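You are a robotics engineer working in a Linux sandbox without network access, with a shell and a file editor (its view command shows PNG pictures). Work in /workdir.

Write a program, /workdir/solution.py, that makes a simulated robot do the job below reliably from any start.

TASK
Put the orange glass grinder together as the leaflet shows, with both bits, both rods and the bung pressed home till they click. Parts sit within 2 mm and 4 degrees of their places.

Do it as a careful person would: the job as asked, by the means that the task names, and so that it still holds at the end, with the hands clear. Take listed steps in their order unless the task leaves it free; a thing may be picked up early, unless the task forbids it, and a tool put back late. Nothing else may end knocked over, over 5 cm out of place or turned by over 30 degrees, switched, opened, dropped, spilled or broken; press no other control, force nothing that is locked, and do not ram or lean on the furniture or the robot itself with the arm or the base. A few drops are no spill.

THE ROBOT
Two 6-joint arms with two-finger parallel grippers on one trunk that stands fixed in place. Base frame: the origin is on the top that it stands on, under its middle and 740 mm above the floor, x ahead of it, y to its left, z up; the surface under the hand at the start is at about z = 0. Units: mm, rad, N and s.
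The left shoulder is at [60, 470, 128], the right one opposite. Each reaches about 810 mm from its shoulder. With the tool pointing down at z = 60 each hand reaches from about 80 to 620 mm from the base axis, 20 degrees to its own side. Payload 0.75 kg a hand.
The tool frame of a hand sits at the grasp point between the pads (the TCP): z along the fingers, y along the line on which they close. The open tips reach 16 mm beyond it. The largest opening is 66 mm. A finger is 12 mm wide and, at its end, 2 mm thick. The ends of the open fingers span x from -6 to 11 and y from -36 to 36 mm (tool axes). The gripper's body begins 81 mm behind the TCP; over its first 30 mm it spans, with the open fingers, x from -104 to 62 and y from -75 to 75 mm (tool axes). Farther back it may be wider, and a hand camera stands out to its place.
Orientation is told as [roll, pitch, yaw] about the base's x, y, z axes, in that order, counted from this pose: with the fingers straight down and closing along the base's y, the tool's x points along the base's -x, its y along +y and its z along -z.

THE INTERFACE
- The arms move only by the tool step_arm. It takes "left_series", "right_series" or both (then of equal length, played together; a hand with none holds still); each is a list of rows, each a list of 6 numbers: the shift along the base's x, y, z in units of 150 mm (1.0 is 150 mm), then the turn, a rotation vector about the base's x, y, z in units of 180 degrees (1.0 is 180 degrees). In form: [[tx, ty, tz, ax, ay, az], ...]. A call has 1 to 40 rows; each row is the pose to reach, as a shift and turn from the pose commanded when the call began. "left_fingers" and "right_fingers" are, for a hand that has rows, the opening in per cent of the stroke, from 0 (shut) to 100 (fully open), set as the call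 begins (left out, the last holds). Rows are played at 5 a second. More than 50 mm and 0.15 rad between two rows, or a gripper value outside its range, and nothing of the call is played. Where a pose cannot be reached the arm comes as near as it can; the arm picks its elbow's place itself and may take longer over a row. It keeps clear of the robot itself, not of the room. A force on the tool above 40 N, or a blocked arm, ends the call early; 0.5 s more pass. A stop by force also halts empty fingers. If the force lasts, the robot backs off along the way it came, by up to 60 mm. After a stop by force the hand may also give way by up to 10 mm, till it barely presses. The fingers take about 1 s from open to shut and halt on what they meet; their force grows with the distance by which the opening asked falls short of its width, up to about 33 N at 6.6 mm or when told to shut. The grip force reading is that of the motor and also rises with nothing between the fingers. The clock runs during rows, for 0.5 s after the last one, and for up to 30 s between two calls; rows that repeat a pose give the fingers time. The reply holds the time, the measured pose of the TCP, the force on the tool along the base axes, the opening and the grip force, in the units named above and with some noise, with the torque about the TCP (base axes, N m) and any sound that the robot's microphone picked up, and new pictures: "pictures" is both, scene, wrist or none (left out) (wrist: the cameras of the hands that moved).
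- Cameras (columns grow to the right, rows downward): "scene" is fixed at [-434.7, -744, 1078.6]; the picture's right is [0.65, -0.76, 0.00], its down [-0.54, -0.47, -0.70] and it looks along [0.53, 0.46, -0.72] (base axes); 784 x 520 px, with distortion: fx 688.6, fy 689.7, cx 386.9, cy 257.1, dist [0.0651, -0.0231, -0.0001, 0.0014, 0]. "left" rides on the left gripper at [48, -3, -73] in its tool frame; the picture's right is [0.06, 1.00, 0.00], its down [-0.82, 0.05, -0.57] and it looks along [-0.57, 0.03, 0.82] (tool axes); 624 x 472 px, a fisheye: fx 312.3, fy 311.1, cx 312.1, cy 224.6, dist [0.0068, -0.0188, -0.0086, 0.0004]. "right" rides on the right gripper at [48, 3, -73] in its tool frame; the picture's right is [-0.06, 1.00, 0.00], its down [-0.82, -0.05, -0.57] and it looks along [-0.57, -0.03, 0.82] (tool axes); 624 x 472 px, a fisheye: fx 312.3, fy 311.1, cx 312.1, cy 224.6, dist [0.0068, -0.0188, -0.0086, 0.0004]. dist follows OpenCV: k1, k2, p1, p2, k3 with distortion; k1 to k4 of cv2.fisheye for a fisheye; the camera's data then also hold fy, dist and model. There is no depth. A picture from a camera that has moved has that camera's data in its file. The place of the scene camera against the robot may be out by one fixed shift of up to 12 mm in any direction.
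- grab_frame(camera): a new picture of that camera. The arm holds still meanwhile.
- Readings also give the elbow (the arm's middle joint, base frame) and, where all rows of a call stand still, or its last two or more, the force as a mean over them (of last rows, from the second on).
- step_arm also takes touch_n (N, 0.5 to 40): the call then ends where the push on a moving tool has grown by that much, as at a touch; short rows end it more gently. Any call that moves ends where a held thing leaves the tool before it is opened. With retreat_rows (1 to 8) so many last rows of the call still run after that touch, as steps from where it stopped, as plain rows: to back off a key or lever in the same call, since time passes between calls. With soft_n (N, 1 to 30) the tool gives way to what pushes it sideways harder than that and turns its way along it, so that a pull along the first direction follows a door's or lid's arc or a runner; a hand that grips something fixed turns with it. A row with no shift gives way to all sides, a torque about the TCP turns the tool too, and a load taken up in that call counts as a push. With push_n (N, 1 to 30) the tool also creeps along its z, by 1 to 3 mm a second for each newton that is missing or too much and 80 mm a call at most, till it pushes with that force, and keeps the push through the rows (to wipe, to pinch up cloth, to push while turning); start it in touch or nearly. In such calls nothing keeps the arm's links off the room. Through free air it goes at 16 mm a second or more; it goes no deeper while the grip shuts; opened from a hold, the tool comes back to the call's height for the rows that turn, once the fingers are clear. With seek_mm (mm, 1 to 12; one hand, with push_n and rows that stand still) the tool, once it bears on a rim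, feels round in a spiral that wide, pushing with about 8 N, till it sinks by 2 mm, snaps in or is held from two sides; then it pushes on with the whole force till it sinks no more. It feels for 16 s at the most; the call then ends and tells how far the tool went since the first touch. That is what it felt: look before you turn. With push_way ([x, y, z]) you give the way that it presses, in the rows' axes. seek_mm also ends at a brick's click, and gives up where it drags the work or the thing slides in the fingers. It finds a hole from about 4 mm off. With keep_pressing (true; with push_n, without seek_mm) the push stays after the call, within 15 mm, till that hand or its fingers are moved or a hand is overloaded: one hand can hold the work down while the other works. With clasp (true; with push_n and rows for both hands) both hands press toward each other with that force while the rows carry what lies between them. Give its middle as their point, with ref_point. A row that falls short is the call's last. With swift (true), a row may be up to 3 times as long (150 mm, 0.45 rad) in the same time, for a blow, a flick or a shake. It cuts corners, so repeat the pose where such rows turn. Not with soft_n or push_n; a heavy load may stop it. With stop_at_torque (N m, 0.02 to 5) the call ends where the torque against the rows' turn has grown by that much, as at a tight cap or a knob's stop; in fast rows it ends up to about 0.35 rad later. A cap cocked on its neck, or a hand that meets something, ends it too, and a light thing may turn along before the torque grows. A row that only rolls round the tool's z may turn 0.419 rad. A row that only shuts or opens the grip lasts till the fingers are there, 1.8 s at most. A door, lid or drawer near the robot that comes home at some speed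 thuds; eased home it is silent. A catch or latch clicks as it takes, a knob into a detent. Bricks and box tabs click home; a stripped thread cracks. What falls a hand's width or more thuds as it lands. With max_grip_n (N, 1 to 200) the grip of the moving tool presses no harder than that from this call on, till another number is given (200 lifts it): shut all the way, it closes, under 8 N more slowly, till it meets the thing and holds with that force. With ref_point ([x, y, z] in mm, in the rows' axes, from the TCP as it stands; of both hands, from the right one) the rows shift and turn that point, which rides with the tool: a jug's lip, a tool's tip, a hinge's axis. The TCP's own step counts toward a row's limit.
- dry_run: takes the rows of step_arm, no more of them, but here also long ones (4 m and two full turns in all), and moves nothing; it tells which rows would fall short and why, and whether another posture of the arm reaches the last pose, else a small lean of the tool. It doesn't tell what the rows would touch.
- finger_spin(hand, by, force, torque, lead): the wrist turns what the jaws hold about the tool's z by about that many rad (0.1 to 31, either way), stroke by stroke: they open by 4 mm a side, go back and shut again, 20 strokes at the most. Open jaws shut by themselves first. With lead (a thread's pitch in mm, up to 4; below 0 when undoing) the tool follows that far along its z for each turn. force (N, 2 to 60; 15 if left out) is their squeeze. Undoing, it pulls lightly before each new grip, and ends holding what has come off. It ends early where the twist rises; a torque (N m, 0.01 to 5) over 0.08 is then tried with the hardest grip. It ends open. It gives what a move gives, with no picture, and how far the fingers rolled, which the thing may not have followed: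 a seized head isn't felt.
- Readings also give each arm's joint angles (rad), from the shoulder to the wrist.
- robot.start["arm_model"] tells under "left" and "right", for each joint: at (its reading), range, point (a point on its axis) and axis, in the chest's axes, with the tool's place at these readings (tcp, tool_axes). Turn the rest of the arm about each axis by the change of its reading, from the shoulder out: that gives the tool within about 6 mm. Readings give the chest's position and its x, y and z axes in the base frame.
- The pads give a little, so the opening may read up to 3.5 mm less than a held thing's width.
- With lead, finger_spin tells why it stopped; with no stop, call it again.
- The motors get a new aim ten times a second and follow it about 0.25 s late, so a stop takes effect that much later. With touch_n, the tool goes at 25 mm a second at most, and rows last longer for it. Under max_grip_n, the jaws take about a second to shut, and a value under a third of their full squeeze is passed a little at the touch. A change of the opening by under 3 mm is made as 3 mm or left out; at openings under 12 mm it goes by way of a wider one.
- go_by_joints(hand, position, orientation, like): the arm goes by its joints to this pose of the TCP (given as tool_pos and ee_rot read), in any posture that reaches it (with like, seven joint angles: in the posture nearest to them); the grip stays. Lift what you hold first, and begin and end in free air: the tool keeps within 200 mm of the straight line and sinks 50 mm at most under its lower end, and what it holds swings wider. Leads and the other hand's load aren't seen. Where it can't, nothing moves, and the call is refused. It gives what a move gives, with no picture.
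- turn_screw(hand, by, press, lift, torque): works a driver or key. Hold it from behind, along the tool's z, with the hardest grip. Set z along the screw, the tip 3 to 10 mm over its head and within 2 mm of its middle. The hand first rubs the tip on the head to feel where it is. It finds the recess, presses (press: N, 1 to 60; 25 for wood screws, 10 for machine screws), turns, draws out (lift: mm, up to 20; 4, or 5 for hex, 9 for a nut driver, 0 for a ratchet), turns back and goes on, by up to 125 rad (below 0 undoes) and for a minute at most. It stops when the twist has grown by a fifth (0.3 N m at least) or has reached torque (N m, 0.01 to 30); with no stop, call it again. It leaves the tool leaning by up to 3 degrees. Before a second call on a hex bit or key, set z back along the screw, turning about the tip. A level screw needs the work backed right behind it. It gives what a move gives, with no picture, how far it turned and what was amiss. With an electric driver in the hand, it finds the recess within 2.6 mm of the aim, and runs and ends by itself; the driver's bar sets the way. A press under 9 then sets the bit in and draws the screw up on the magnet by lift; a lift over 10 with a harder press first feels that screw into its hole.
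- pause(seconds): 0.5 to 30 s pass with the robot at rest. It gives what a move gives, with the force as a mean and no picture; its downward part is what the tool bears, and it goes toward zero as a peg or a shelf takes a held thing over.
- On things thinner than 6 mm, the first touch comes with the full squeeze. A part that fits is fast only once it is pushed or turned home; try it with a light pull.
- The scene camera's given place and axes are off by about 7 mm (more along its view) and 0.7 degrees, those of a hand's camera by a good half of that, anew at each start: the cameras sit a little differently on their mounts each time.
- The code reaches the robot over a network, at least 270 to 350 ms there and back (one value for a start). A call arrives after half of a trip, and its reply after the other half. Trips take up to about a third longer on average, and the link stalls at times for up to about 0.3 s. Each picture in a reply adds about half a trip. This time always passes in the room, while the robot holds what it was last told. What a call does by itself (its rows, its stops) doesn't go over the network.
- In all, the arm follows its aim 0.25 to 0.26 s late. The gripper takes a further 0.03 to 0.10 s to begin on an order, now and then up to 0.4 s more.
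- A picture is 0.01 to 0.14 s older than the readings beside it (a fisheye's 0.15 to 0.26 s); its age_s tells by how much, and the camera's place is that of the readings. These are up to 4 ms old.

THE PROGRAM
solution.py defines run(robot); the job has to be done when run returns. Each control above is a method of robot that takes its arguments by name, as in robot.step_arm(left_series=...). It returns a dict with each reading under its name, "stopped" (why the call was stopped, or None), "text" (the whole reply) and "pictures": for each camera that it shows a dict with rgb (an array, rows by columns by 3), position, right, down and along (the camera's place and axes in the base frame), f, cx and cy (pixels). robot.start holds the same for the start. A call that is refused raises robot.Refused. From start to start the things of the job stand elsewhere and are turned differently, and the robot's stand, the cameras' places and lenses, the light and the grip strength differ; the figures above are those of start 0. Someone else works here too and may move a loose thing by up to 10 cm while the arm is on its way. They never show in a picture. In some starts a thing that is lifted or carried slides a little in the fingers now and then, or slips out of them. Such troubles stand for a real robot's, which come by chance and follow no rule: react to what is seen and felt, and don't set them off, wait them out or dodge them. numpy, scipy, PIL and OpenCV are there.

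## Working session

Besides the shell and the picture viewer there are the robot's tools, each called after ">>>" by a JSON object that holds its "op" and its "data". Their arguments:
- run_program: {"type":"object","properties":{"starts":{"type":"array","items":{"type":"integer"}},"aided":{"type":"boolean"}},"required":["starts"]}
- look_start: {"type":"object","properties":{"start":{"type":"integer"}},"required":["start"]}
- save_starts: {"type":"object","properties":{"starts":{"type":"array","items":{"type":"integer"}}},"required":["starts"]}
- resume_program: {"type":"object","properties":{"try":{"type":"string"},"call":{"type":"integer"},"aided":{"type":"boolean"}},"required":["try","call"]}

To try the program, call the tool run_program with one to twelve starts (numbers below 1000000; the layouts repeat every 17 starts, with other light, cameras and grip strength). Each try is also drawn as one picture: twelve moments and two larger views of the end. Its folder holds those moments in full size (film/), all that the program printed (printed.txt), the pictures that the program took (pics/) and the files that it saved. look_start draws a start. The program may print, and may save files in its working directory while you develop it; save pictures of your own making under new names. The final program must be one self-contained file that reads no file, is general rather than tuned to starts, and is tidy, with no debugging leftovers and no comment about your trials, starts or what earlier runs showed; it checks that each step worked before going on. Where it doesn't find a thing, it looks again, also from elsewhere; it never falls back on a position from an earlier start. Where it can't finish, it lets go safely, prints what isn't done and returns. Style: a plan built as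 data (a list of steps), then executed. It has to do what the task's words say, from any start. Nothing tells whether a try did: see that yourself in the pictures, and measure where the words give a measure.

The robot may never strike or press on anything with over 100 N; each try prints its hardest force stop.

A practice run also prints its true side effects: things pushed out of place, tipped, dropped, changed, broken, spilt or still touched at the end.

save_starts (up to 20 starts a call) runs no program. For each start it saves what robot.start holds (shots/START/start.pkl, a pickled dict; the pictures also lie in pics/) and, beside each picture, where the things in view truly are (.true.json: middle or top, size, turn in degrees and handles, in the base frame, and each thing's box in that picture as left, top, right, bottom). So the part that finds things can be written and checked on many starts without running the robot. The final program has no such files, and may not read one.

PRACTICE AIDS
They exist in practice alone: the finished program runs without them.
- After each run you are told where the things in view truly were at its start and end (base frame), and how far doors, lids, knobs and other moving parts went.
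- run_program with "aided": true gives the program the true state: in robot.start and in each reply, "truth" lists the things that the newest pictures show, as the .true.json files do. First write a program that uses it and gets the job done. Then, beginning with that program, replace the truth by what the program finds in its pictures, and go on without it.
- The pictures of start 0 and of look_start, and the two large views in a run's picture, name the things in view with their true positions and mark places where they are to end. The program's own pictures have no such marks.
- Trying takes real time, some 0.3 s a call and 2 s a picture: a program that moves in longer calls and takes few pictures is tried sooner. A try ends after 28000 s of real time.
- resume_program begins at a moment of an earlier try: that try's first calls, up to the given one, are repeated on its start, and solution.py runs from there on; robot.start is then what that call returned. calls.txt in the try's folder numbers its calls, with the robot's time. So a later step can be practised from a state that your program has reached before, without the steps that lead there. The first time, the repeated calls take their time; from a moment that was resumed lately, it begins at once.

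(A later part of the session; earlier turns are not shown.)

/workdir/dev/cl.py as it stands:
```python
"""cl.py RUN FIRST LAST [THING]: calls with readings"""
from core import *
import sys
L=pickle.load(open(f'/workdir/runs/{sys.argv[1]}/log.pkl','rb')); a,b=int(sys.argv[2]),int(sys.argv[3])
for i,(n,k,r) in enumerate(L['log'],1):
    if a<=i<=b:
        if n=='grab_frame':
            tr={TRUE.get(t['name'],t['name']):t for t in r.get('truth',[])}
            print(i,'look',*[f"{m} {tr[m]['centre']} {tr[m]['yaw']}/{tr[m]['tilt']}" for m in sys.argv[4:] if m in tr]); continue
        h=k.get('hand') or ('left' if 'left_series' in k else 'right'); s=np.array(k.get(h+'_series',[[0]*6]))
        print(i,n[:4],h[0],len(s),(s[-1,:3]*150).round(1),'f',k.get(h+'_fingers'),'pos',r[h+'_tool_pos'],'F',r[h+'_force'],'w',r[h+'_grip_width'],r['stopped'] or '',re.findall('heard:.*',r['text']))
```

View /workdir/runs/036_start7/film.png

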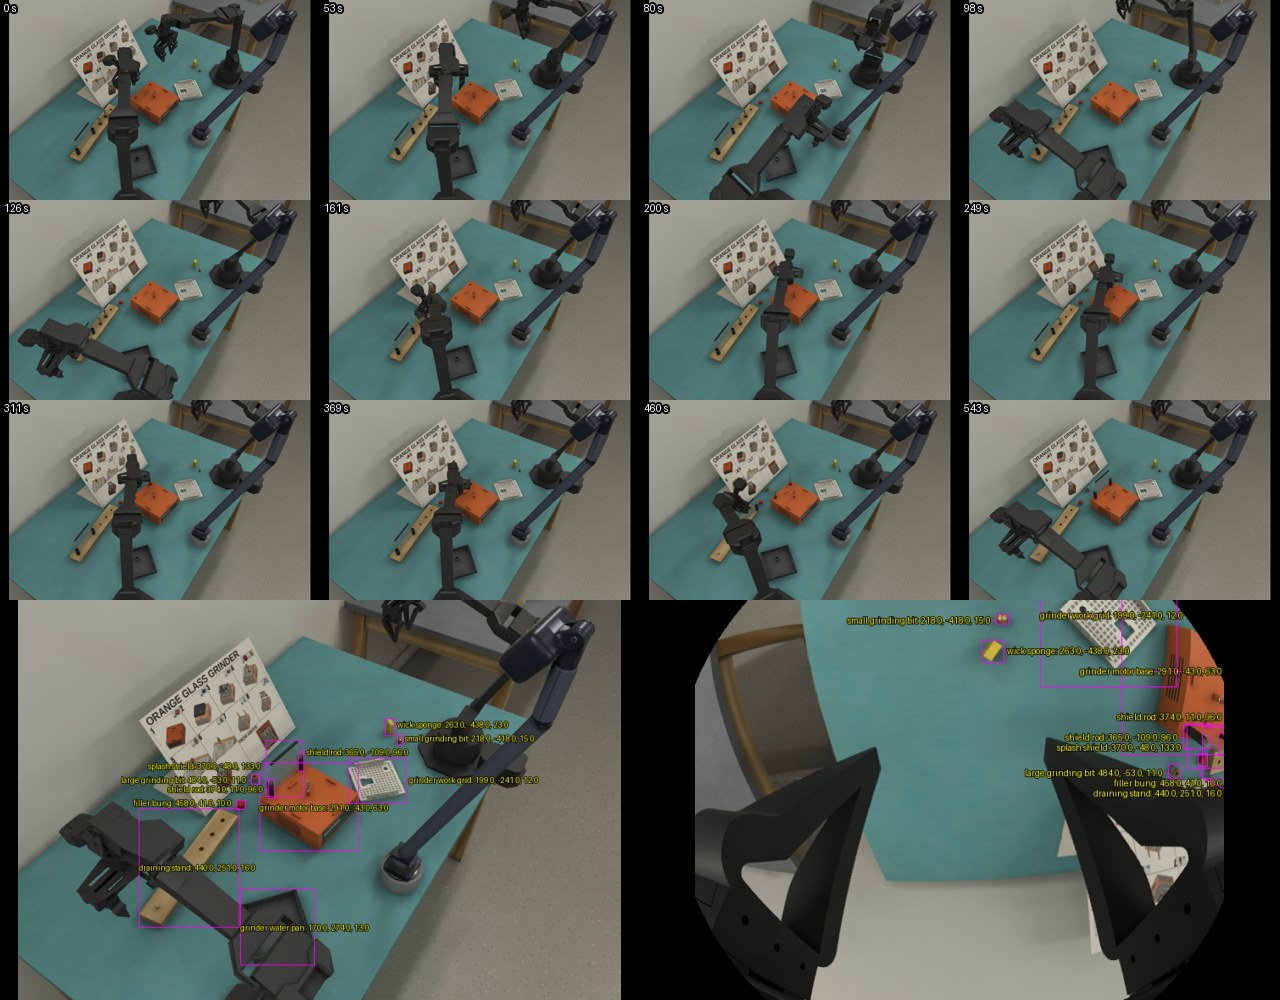

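```bash
cd /workdir/dev; export OMP_NUM_THREADS=1; for k in 1 3; do python3 cl.py 036_start$k 1 400 | grep -B3 -A2 "stopped in" | cut -c1-170; done; python3 sv.py 036_start5 184 233 0.6
```

```text
86 look
87 step l 11 [ -0.4   2.6 -10.4] f None pos [214.4, -148.7, 106.8] F [0.5, -1.6, 19.0] w 8.8  []
88 look
89 step l 11 [ -0.5   2.8 -10.3] f None pos [214.8, -148.4, 106.8] F [-0.8, 5.0, -0.9] w 8.8 stopped in row 11 (left hand): the force on the tool passed its limit at 40 N
90 look
91 go_b l 1 [0 0 0] f None pos [214.8, -148.4, 106.8] F [-0.7, 2.6, -5.0] w 8.8  []
--
168 look
169 step l 11 [-0.8  2.1 -9.8] f None pos [324.8, -100.5, 104.9] F [-3.9, 6.9, 20.7] w 8.5  []
170 look
171 step l 11 [-0.9  2.3 -9.7] f None pos [325.0, -100.2, 105.0] F [-0.1, 0.9, -1.0] w 8.5 stopped in row 11 (left hand): the force on the tool passed its limit at 40 N (
172 look
173 go_b l 1 [0 0 0] f None pos [325.1, -100.0, 105.1] F [-5.7, 12.9, -11.5] w 8.5  []
150 look
151 step l 11 [-0.2  2.1 -8.4] f None pos [220.1, -90.5, 100.7] F [-2.0, 3.5, 21.7] w 8.6  []
152 look
153 step l 11 [ -0.1   2.9 -16.2] f None pos [220.2, -90.5, 100.4] F [2.1, -7.5, 3.6] w 8.6 stopped in row 3 (left hand): the force on the tool passed its limit at 40 N (
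154 look
155 go_b l 1 [0 0 0] f None pos [220.2, -90.5, 100.4] F [-1.2, 4.0, -7.3] w 8.6  []
185 r base 0.75 0.86 s124 x5 | pan 0.74 0.89 s147 x6 |
187 r base 0.77 0.69 s128 x1 | stand 0.55 0.40 s41 x7 |
189 r base 0.76 0.87 s115 x1 | pan 0.70 0.96 s69 x3 |
192 l pan 0.60 0.92 s184 x3 | stand 0.66 0.72 s127 x9 | shield 0.45 0.66 s44 x6 |
195 r pan 0.76 0.95 s192 x2 | stand 0.52 0.69 s122 x7 |
197 r stand 0.61 0.70 s105 x5 |
200 l stand!! 0.48 0.46 s96 x-1 |
202 l base 0.69 0.82 s116 x2 | pan 0.69 0.92 s209 x1 | stand!! 0.48 0.35 s83 x-1 |
204 l base 0.77 0.86 s33 x2 | pan 0.58 0.92 s134 x3 | stand 0.71 0.73 s170 x10 | shield 0.57 0.58 s65 x4 |
207 l pan 0.45 0.92 s71 x1 | stand 0.72 0.89 s118 x4 | shield 0.50 0.74 s45 x8 |
210 l pan 0.54 0.92 s109 x6 | stand 0.48 0.52 s94 x6 |
212 l base 0.68 0.83 s108 x2 | pan 0.69 0.92 s186 x1 | stand!! 0.45 0.39 s73 x-1 |
214 l pan 0.62 0.90 s105 x9 | stand!! 0.48 0.45 s96 x-1 |
216 l pan 0.68 0.91 s105 x4 | stand 0.56 0.65 s132 x5 | shield 0.48 0.65 s79 x3 |
218 l pan 0.71 0.89 s106 x6 | stand 0.49 0.57 s92 x2 |
220 l stand 0.63 0.67 s175 x5 | shield 0.50 0.66 s94 x18 |
222 l pan 0.67 0.84 s61 x3 | stand!! 0.45 0.31 s71 x-1 | shield 0.51 0.64 s98 x26 |
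224 l stand!! 0.43 0.29 s67 x-1 | shield 0.58 0.68 s101 x17 |
226 l shield 0.49 0.74 s84 x21 |
```

View /workdir/tmp/a.png

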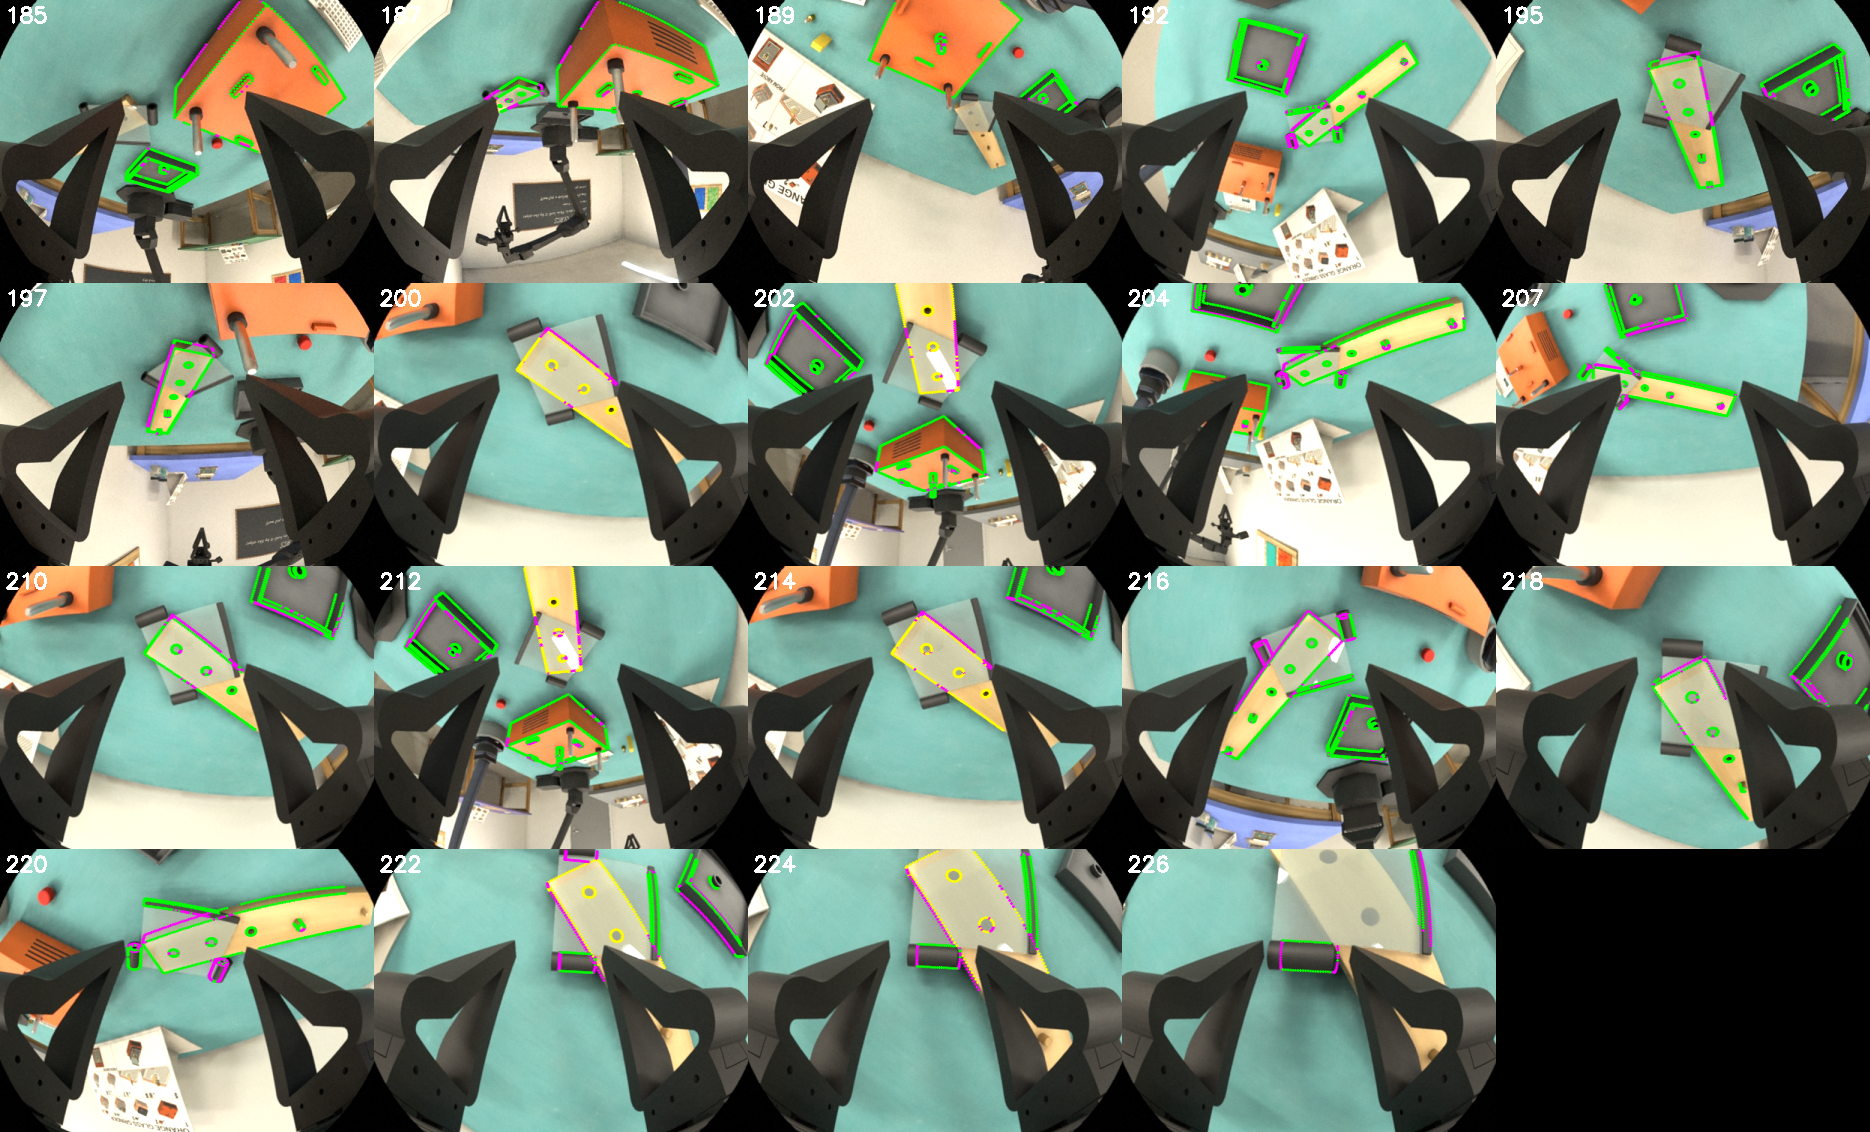

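```bash
cd /workdir/dev; ls; wc -l p*.py; cat mk.sh mkfinal.sh; cat p00_head.py p10_shape.py p15_parts.py
```

```text
an1.py
an_end.py
an_pan.py
an_press.py
an_slip.py
an_sw.py
an_xy.py
cl.py
col.py
core.py
cu.py
cv.py
dbg1.py
dbg2.py
dbg3.py
dbg4.py
e1.py
e2.py
e3.py
e4.py
e5.py
e6.py
e_.py
ed.py
fake.py
final035.py
fing.pkl
fing0.py
fing1.py
fing2.py
fing3.py
fits0.pkl
hv.py
id1.py
id2.py
id3.py
id4.py
id5.py
id6.pkl
id6.py
id7.py
jl.py
js.py
k1.py
k2.py
k3.py
k4.py
kcal.py
kcal2.py
kin.py
kobs.pkl
lib0.py
lk.py
lt.py
meas0.py
meas1.py
meas2.py
mk.sh
mkcases.py
mkfinal.sh
old17
old21
old24
old28
old29
old30
old34
p00_head.py
p10_shape.py
p15_parts.py
p20_picture.py
p30_hand.py
p40_arm.py
p50_belief.py
p55_view.py
p60_room.py
p70_rig.py
p75_grips.py
p80_job.py
prof.py
replay0.py
replay1.py
replay2.py
rp.py
sc.py
st.py
sv.py
t1.py
t2.py
t3.py
t_alias.py
t_all.py
t_bits.py
t_c.py
t_case.py
t_dbg.py
t_drop.py
t_find.py
t_hand.py
t_held.py
t_held2.py
t_lying.py
t_plan.py
t_rest.py
t_rest2.py
t_rest3.py
t_seat.py
t_track.py
tg.py
tr.py
view.py
x_drop.py
x_id.py
x_id2.py
x_k.py
x_level.py
x_log.py
x_rig.py
x_short.py
zm.py
    72 p00_head.py
   154 p10_shape.py
   174 p15_parts.py
   260 p20_picture.py
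    42 p30_hand.py
   157 p40_arm.py
   127 p50_belief.py
   253 p55_view.py
   111 p60_room.py
   274 p70_rig.py
   141 p75_grips.py
   487 p80_job.py
     9 prof.py
  2261 total
#!/bin/bash
cd /workdir/dev; cat p[0-9][0-9]_*.py "$@" > /workdir/solution.py
#!/bin/bash
cd /workdir/dev; cat p[0-9][0-9]_*.py | grep -v '#D$' > /workdir/solution.py
python3 -m py_compile /workdir/solution.py && wc /workdir/solution.py
import collections
import functools
import itertools
import re

import cv2
import numpy as np
from scipy.ndimage import gaussian_filter1d
from scipy.spatial.transform import Rotation

DEG = np.pi / 180
EX, EY, EZ = np.eye(3)
HANDS = ("left", "right")


# ------------------------------------------------------------------ geometry

def turn(vector):
    """Rotation matrix of a rotation vector."""
    return cv2.Rodrigues(np.asarray(vector, float))[0]


def frame(position=(0, 0, 0), rotation=None):
    T = np.eye(4)
    T[:3, 3] = position
    if rotation is not None:
        T[:3, :3] = rotation
    return T


def inverse(T):
    return frame(-T[:3, :3].T @ T[:3, 3], T[:3, :3].T)


def apply(T, points):
    return np.asarray(points, float) @ T[:3, :3].T + T[:3, 3]


def nudge(T, d):
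    """T shifted by d[:3] and turned by d[3:], both in its own axes."""
    return T @ frame(d[:3], turn(d[3:]))


def offset(A, B):
    """The d for which nudge(A, d) is B."""
    T = inverse(A) @ B
    return np.r_[T[:3, 3], Rotation.from_matrix(T[:3, :3]).as_rotvec()]


def skew(v):
    return np.array([[0, -v[2], v[1]], [v[2], 0, -v[0]], [-v[1], v[0], 0.0]])


def riding(T):
    """Matrix that turns a nudge of a frame into the nudge of a frame riding on it at T."""
    R = T[:3, :3].T
    return np.block([[R, -R @ skew(T[:3, 3])], [np.zeros((3, 3)), R]])


def unit(v):
    v = np.asarray(v, float)
    return v / np.maximum(np.linalg.norm(v, axis=-1, keepdims=True), 1e-12)


def angle_between(a, b):
    return float(np.arccos(np.clip(unit(a) @ unit(b), -1, 1)))


def spread(*sigmas):
    """Covariance of a pose from three sigmas in mm and three in degrees."""
    return np.diag(np.square(np.array(sigmas) * [1, 1, 1, DEG, DEG, DEG]))


# ------------------------------------------------------------------ shapes

# Colours of lit tops, by what factors they may look darker or lighter, and how much their tint varies.
COLOURS = dict(table=(75, 114, 110, 0.4, 1.5, 1), orange=(166, 90, 52, 0.35, 1.5, 1), white=(160, 160, 145, 0.48, 1.8, 1),
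               black=(30, 31, 29, 0.0, 2.67, 1), grey=(100, 100, 90, 0.5, 2.5, 1), grit=(115, 120, 105, 0.3, 2.1, 1.1),
               red=(124, 36, 29, 0.3, 1.7, 1.6), yellow=(161, 145, 47, 0.35, 1.6, 1.1), brass=(130, 103, 38, 0.45, 2, 1.6),
               olive=(52, 60, 22, 0.5, 2.6, 1.6), steel=(85, 90, 82, 0.4, 2.2, 1.2), wood=(136, 116, 82, 0.45, 1.6, 1),
               hole=(21, 20, 12, 0.0, 2.5, 2.5))
NAMES, DARK = list(COLOURS), 15.0
TONES = np.log(np.array([c[:3] for c in COLOURS.values()]) + DARK)
SHINY = ["olive", "steel", "grit"]


class Shape:
    """A rigid thing made of boxes and upright cylinders, with sample points on its edges."""

    def __init__(self, pitch):
        self.pitch, self.period = pitch, 0
        self.boxes, self.posts, self.limbs, self.panes = [], [], [], []
        self.points, self.tangents, self.inward = np.zeros((3, 0, 3))
        self.trust = np.zeros(0)

    def edge(self, points, tangents, trust, inward=(0, 0, 0)):
        self.points = np.vstack([self.points, points])
        self.tangents = np.vstack([self.tangents, np.broadcast_to(tangents, points.shape)])
        self.inward = np.vstack([self.inward, np.broadcast_to(inward, points.shape)])
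        self.trust = np.r_[self.trust, np.broadcast_to(trust, len(points))]

    def stations(self, length):
        n = max(1, int(length / self.pitch + 0.43))
        return (np.arange(n) + 0.5) / n

    def line(self, a, b, trust=1.0):
        a, b = np.array(a, float), np.array(b, float)
        self.edge(a + np.outer(self.stations(np.linalg.norm(b - a)), b - a), unit(b - a), trust)

    def ring(self, x, y, z, r, trust=1.0):
        a = 2 * np.pi * self.stations(2 * np.pi * r * max(1, self.pitch / 1.5))
        c, s = np.cos(a), np.sin(a)
        self.edge(np.c_[x + r * c, y + r * s, z + 0 * a], np.c_[-s, c, 0 * a], trust)

    def box(self, xs, ys, zs, colour, trust=1.0, foot=0.0):
        xs, ys = sorted(xs), sorted(ys)
        self.boxes.append(np.r_[xs[0], ys[0], zs[0], xs[1], ys[1], zs[1], NAMES.index(colour)])
        corners = [(xs[0], ys[0]), (xs[1], ys[0]), (xs[1], ys[1]), (xs[0], ys[1])]
        for a, b in zip(corners, corners[1:] + corners[:1]):
            if trust:
                self.line(a + (zs[1],), b + (zs[1],), trust)
                self.line(a + (zs[0],), a + (zs[1],), trust)
            if foot:
                self.line(a + (zs[0],), b + (zs[0],), foot)

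    def post(self, x, y, r, zs, colour, trust=1.0, foot=0.0, side=None):
        self.posts.append(np.r_[x, y, r, zs, NAMES.index(colour)])
        side = trust if side is None else side
        if trust:
            self.ring(x, y, zs[1], r, trust)
        if foot:
            self.ring(x, y, zs[0], r, foot)
        if side:
            for s in self.stations((zs[1] - zs[0]) * max(1, self.pitch / 1.5)):
                self.limbs.append((x, y, zs[0] + s * (zs[1] - zs[0]), r, side))

    def hole(self, x, y, r, z, trust=1.0):
        self.post(x, y, r, (z - 0.3, z + 0.01), "hole", trust, side=0)

    def spot(self, x, y, z, half, trust):
        """A dark square printed on a light top."""
        for way in (EX, EY, -EX, -EY):
            self.edge(np.array([[x, y, z]]) + half * way, np.cross(EZ, way), trust, -way)

    def loaded(self, load):
        """This shape together with others, given as (shape, shift) pairs."""
        whole = Shape(self.pitch)
        for shape, (x, y, z) in [(self, (0, 0, 0))] + load:
            whole.boxes += [b + [x, y, z, x, y, z, 0] for b in shape.boxes]
            whole.posts += [p + [x, y, 0, z, z, 0] for p in shape.posts]
            whole.limbs += [np.add(limb, [x, y, z, 0, 0]) for limb in shape.limbs]
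            whole.edge(shape.points + (x, y, z), shape.tangents, shape.trust, shape.inward)
        return whole if load else self

    def samples(self, eye):
        """Edge points as seen from eye: places, tangents, the way into printed squares, weights."""
        points, tangents, inward, trust = [self.points], [self.tangents], [self.inward], [self.trust]
        if self.limbs:
            limbs = np.array(self.limbs)
            to_eye = eye[:2] - limbs[:, :2]
            ratio = limbs[:, 3] / np.maximum(np.linalg.norm(to_eye, axis=1), 1e-6)
            for sign in (1, -1):
                a = np.arctan2(to_eye[:, 1], to_eye[:, 0]) + sign * np.arccos(np.minimum(ratio, 1))
                points.append(limbs[:, :3] + limbs[:, 3:4] * np.c_[np.cos(a), np.sin(a), 0 * a])
                tangents.append(np.tile(EZ, (len(a), 1)))
                inward.append(np.zeros((len(a), 3)))
                trust.append(limbs[:, 4] * (ratio < 0.6))
        return [np.concatenate(v) for v in (points, tangents, inward, trust)]

    def bounds(self):
        """The lowest and the highest corner of a box round the thing."""
        corners = [b[i:i + 3] for b in self.boxes + self.panes for i in (0, 3)]
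        corners += [np.r_[p[:2] + sign * p[2], p[4 if sign > 0 else 3]] for p in self.posts for sign in (-1, 1)]
        return np.min(corners or self.points, 0), np.max(corners or self.points, 0)

    def distance(self, points):
        """How far the points lie outside the thing."""
        best = np.full(len(points), np.inf)
        gaps = [np.maximum(b[:3] - points, points - b[3:6]) for b in self.boxes + self.panes]
        gaps += [np.c_[np.hypot(*(points[:, :2] - p[:2]).T) - p[2], np.maximum(p[3] - points[:, 2], points[:, 2] - p[4])]
                 for p in self.posts]
        for gap in gaps:
            best = np.minimum(best, np.linalg.norm(np.maximum(gap, 0), axis=1) + np.minimum(gap.max(1), 0))
        return best

    def cast(self, eye, rays, shrink=0.0):
        """First hits of rays from eye: distances, normals, colour numbers."""
        n = len(rays)
        rays = np.where(np.abs(rays) < 1e-9, 1e-9, rays)
        best, normal, colour = np.full(n, np.inf), np.zeros((n, 3)), np.zeros(n, int)
        for b in self.boxes:
            t0, t1 = (b[:3] + shrink - eye) / rays, (b[3:6] - shrink - eye) / rays
            near = np.minimum(t0, t1)
            t = near.max(1)
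            hit = (t < np.maximum(t0, t1).min(1)) & (t > 0) & (t < best)
            best[hit], colour[hit] = t[hit], b[6]
            normal[hit] = -np.sign(rays[hit]) * (near[hit] == t[hit, None])
        flat = np.sum(rays[:, :2] ** 2, 1)
        for p in self.posts:
            o = eye[:2] - p[:2]
            mid = -(rays[:, :2] @ o) / flat
            square = mid ** 2 - (o @ o - (p[2] - shrink) ** 2) / flat
            half = np.sqrt(np.maximum(square, 0))
            t0, t1 = (p[3] + shrink - eye[2]) / rays[:, 2], (p[4] - shrink - eye[2]) / rays[:, 2]
            t = np.maximum(mid - half, np.minimum(t0, t1))
            hit = (square > 0) & (t < np.minimum(mid + half, np.maximum(t0, t1))) & (t > 0) & (t < best)
            best[hit], colour[hit] = t[hit], p[5]
            wall = np.c_[(o + t[hit, None] * rays[hit, :2]) / p[2], np.zeros(hit.sum())]
            normal[hit] = np.where((t == mid - half)[hit, None], wall, -np.sign(rays[hit, 2:]) * EZ)
        return best, normal, colour


def cast_all(bodies, rays, shrink=0.0):
    """First hits of camera rays on (shape, pose in the camera) pairs; a miss has the table's colour."""
    n = len(rays)
    best, normal, colour = np.full(n, np.inf), np.zeros((n, 3)), np.zeros(n, int)
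    for shape, T in bodies:
        low, high = shape.bounds
        middle = apply(T, (low + high) / 2)
        near = np.flatnonzero(middle @ middle - np.maximum(rays @ middle, 0) ** 2 < np.sum((high - low + 2 - 2 * shrink) ** 2) / 4)
        if len(near):
            t, normals, colours = shape.cast(inverse(T)[:3, 3], rays[near] @ T[:3, :3], shrink)
            hit = t < best[near]
            best[near[hit]], normal[near[hit]], colour[near[hit]] = t[hit], normals[hit] @ T[:3, :3].T, colours[hit]
    return best, normal, colour


# ------------------------------------------------------------------ the things of the job

TOP, STAND_TOP = 72.0, 18.0  # heights of the motor base's top and of the stand
LEDGE, PLATE = 19.0, 6.6  # height of the pan's ledges, thickness of the grid
SHAFT, SOCKET_X, SOCKET_Y = (0, 5), 60, 78


def base_shape():
    s = Shape(4.0)
    s.box((-84.7, 84.7), (-94.8, 94.8), (5, TOP), "orange", foot=0.3)
    for k in (1, -1):
        s.box((k * 69, k * 75.8), (-30, 0), (TOP, TOP + 5.9), "orange", foot=0.5)
        s.box((-15, 15), (k * 69 - 15, k * 75.8 - 15), (TOP, TOP + 5.9), "orange", foot=0.5)
        s.hole(k * SOCKET_X, SOCKET_Y, 5.65, TOP)
    s.post(*SHAFT, 5.95, (TOP, TOP + 21.5), "steel", foot=0.5)
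    s.post(*SHAFT, 4, (TOP, TOP + 52.5), "steel", trust=0.3, side=1)
    return s


def pan_shape():
    s = Shape(3.0)
    s.box((-67.9, 67.9), (-67.9, 67.9), (0, 3.6), "black", trust=0, foot=0.3)
    for k in (1, -1):
        s.box((k * 65.15, k * 67.9), (-67.9, 67.9), (0, 25.3), "black")
        s.box((-67.9, 67.9), (k * 65.15, k * 67.9), (0, 25.3), "black")
        s.box((k * 59.3, k * 65.15), (-65.15, 65.15), (3.6, LEDGE - 0.5), "black", foot=0.5)
        s.line((-65, k * 65.15, 3.6), (65, k * 65.15, 3.6), 0.5)
    s.post(0, 20, 9.4, (3.6, 16), "black", foot=0.5)
    s.hole(0, 20, 7.1, 16)
    return s


def grid_shape():
    s = Shape(3.0)
    s.box((-64.2, 64.2), (-64.2, 9.4), (0, PLATE), "white", foot=0.3)
    s.box((-64.2, 64.2), (44.6, 64.2), (0, PLATE), "white", foot=0.3)
    for k in (1, -1):
        s.box((k * 10.6, k * 64.2), (9.4, 30.4), (0, PLATE), "white", foot=0.3)
        s.box((k * 13.6, k * 64.2), (30.4, 44.6), (0, PLATE), "white", foot=0.3)
        s.box((k * 59.6, k * 62.8), (-44.8, 44.8), (PLATE, 22.5), "white")
    s.hole(36, -40, 5.95, PLATE)
    s.period = 9
    for i, j in itertools.product(range(-6, 7), repeat=2):
        if not (abs(i) <= 1 <= j <= 5 or abs(i) == 2 and 3 <= j <= 5 or 3 <= i <= 5 and -5 <= j <= -4):
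            s.spot(s.period * i, s.period * j, PLATE + 0.18, 2.95, 0.5)
    return s


def sponge_shape():
    s = Shape(1.5)
    s.box((-12, 12), (-5.2, 5.2), (0, 46), "yellow", trust=0.5, foot=0.5)
    s.box((-13, 13), (-6.5, 6.5), (1.5, 44.5), "yellow", foot=1)
    return s


def bung_shape():
    s = Shape(1.5)
    s.post(0, 0, 4.1, (0, 2.3), "red", trust=0, foot=0.3)
    s.post(0, 0, 5.4, (2.3, 7), "red", foot=1, side=0.5)
    s.post(0, 0, 11, (7, 17.4), "red", foot=1)
    s.post(0, 0, 9.7, (17.4, 19), "red", trust=0.5, side=0)
    return s


def large_bit_shape():
    s = Shape(1.5)
    s.post(0, 0, 9.45, (0, 2), "olive", trust=0.3, foot=1, side=1)
    s.post(0, 0, 9.45, (2, 16.8), "grit")
    s.post(0, 0, 9.45, (16.8, 22), "olive")
    s.post(0, 0, 4.3, (-0.01, 22.01), "hole", foot=1, side=0)
    return s


def small_bit_shape():
    s = Shape(1.5)
    s.post(0, 0, 7.05, (0, 14), "olive", foot=1)
    s.post(0, 0, 4.3, (-0.01, 1), "hole", trust=0, foot=1)
    s.post(0, 0, 2.9, (15.9, 28.6), "grit", foot=0.5)
    return s


def rod_shape():
    s = Shape(1.5)
    s.post(0, 0, 5, (1.5, 14), "steel", trust=0, foot=0.3, side=1)
    s.post(0, 0, 3.5, (0, 1.5), "steel", trust=0, foot=0.3)
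    s.post(0, 0, 7.95, (14, 24), "black", foot=1)
    s.post(0, 0, 4.97, (24, 71.5), "steel", trust=0, foot=0.5, side=1)
    s.post(0, 0, 3.3, (71.5, 75), "steel", trust=0.5, side=0)
    return s


def shield_shape():
    s = Shape(2.0)
    for k in (1, -1):
        s.post(k * SOCKET_X, 0, 8.8, (0, 32), "black", foot=1)
        s.hole(k * SOCKET_X, 0, 5.6, 32, trust=0.3)
    s.box((-51.9, 51.9), (-2.5, 2.5), (95, 102), "black", foot=1)
    s.panes.append(np.array([-52, -2, 0, 52, 2, 96]))
    return s


def stand_shape():
    s = Shape(3.0)
    s.box((-169.6, 169.6), (-29.8, 29.8), (0, STAND_TOP - 0.4), "wood", foot=0.3)
    for x in (40, 90, 140):
        s.hole(x, 0, 5.9, STAND_TOP - 0.3)
    for x in (-140, -20):
        s.post(x, 0, 4.5, (STAND_TOP, 32), "wood", trust=0.3)
    return s


def leaflet_shape():
    """The sheet and its prop, in the axes of the leaning sheet."""
    s = Shape(8.0)
    s.box((-210, 210), (-0.5, 0), (0, 297), "white", trust=0)
    s.line((-210, -0.5, 0), (210, -0.5, 0))
    for x in (-210, 210):
        s.line((x, -0.5, 0), (x, -0.5, 110))
    s.box((71.5, 132), (-0.6, -0.5), (10.5, 77.5), "orange", trust=1, foot=1)
    s.box((78, 126), (-0.7, -0.6), (14, 62), "grey", trust=0)
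    s.panes.append(np.array([-210, 0, -90, 210, 170, 297]))
    return s


def fixed_shape():
    """The robot's mast and the feet of its arms."""
    s = Shape(50)
    s.post(0, 0, 60, (0, 70), "black", trust=0)
    s.post(0, 0, 40, (0, 1000), "black", trust=0)
    for side in (1, -1):
        s.post(60, side * 470, 115, (0, 30), "black", trust=0)
        s.post(60, side * 470, 86, (0, 190), "black", trust=0)
    return s


def resting(shape, axis, angle):
    """The pose in which the shape lies on a level top when tipped by that many degrees."""
    R = turn(axis * angle * DEG)
    return frame((0, 0, -min(shape.points @ R[2])), R)


class Kind:
    """What is known of a thing: its shape, its telling colours, how often it repeats round its axis
    (0 if round), and the ways in which it can lie besides upright: axis, angle, and odds against upright."""

    def __init__(self, shape, colours, repeats, tipped=(), upright=np.eye(4), marked=None):
        self.shape, self.colours, self.repeats = shape, colours, repeats
        self.rests = [upright] + [resting(shape, axis, angle) for axis, angle, _ in tipped]
        self.odds = [1] + [odds for *_, odds in tipped]
        self.middle, self.size = np.mean(shape.bounds, 0), np.ptp(shape.bounds, axis=0)
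        self.marked = self.middle if marked is None else marked  # the middle of its largest spot of colour
        self.turns = np.array([frame(rotation=turn(EZ * a)) for a in np.linspace(0, 2 * np.pi, repeats or 24, endpoint=False)])


YELLOWS = ["yellow", "brass", "olive"]
ROD = Kind(rod_shape(), ["steel", "black"], 0, [(EX, 93.5, 1)])
KINDS = {
    "base": Kind(base_shape(), ["orange"], 1),
    "stand": Kind(stand_shape(), ["wood"], 1),
    "pan": Kind(pan_shape(), ["black"], 1),
    "grid": Kind(grid_shape(), ["white"], 1),
    "leaflet": Kind(leaflet_shape(), ["white"], 1, upright=frame((0, 0, 10), turn(-31 * DEG * EX))),
    "shield": Kind(shield_shape(), ["black"], 2, [(EX, 94, 1)], marked=(0, 0, 98.5)),
    "sponge": Kind(sponge_shape(), YELLOWS, 2, [(EX, 90, 0.9), (EY, 90, 0.9)]),
    "large bit": Kind(large_bit_shape(), YELLOWS, 0, [(EX, 90, 0.9), (EX, 180, 0.85)]),
    "small bit": Kind(small_bit_shape(), YELLOWS, 0, [(EX, 90, 0.9)]),
    "bung": Kind(bung_shape(), ["red"], 0, [(EX, 46, 0.9), (EX, 90, 1), (EX, 180, 1.03)]),
    "first rod": ROD,
    "second rod": ROD,
}
ON_STAND = {"first rod": (90, 0, 4), "second rod": (40, 0, 4), "shield": (-80, 0, STAND_TOP)}
FIXED = fixed_shape()
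```

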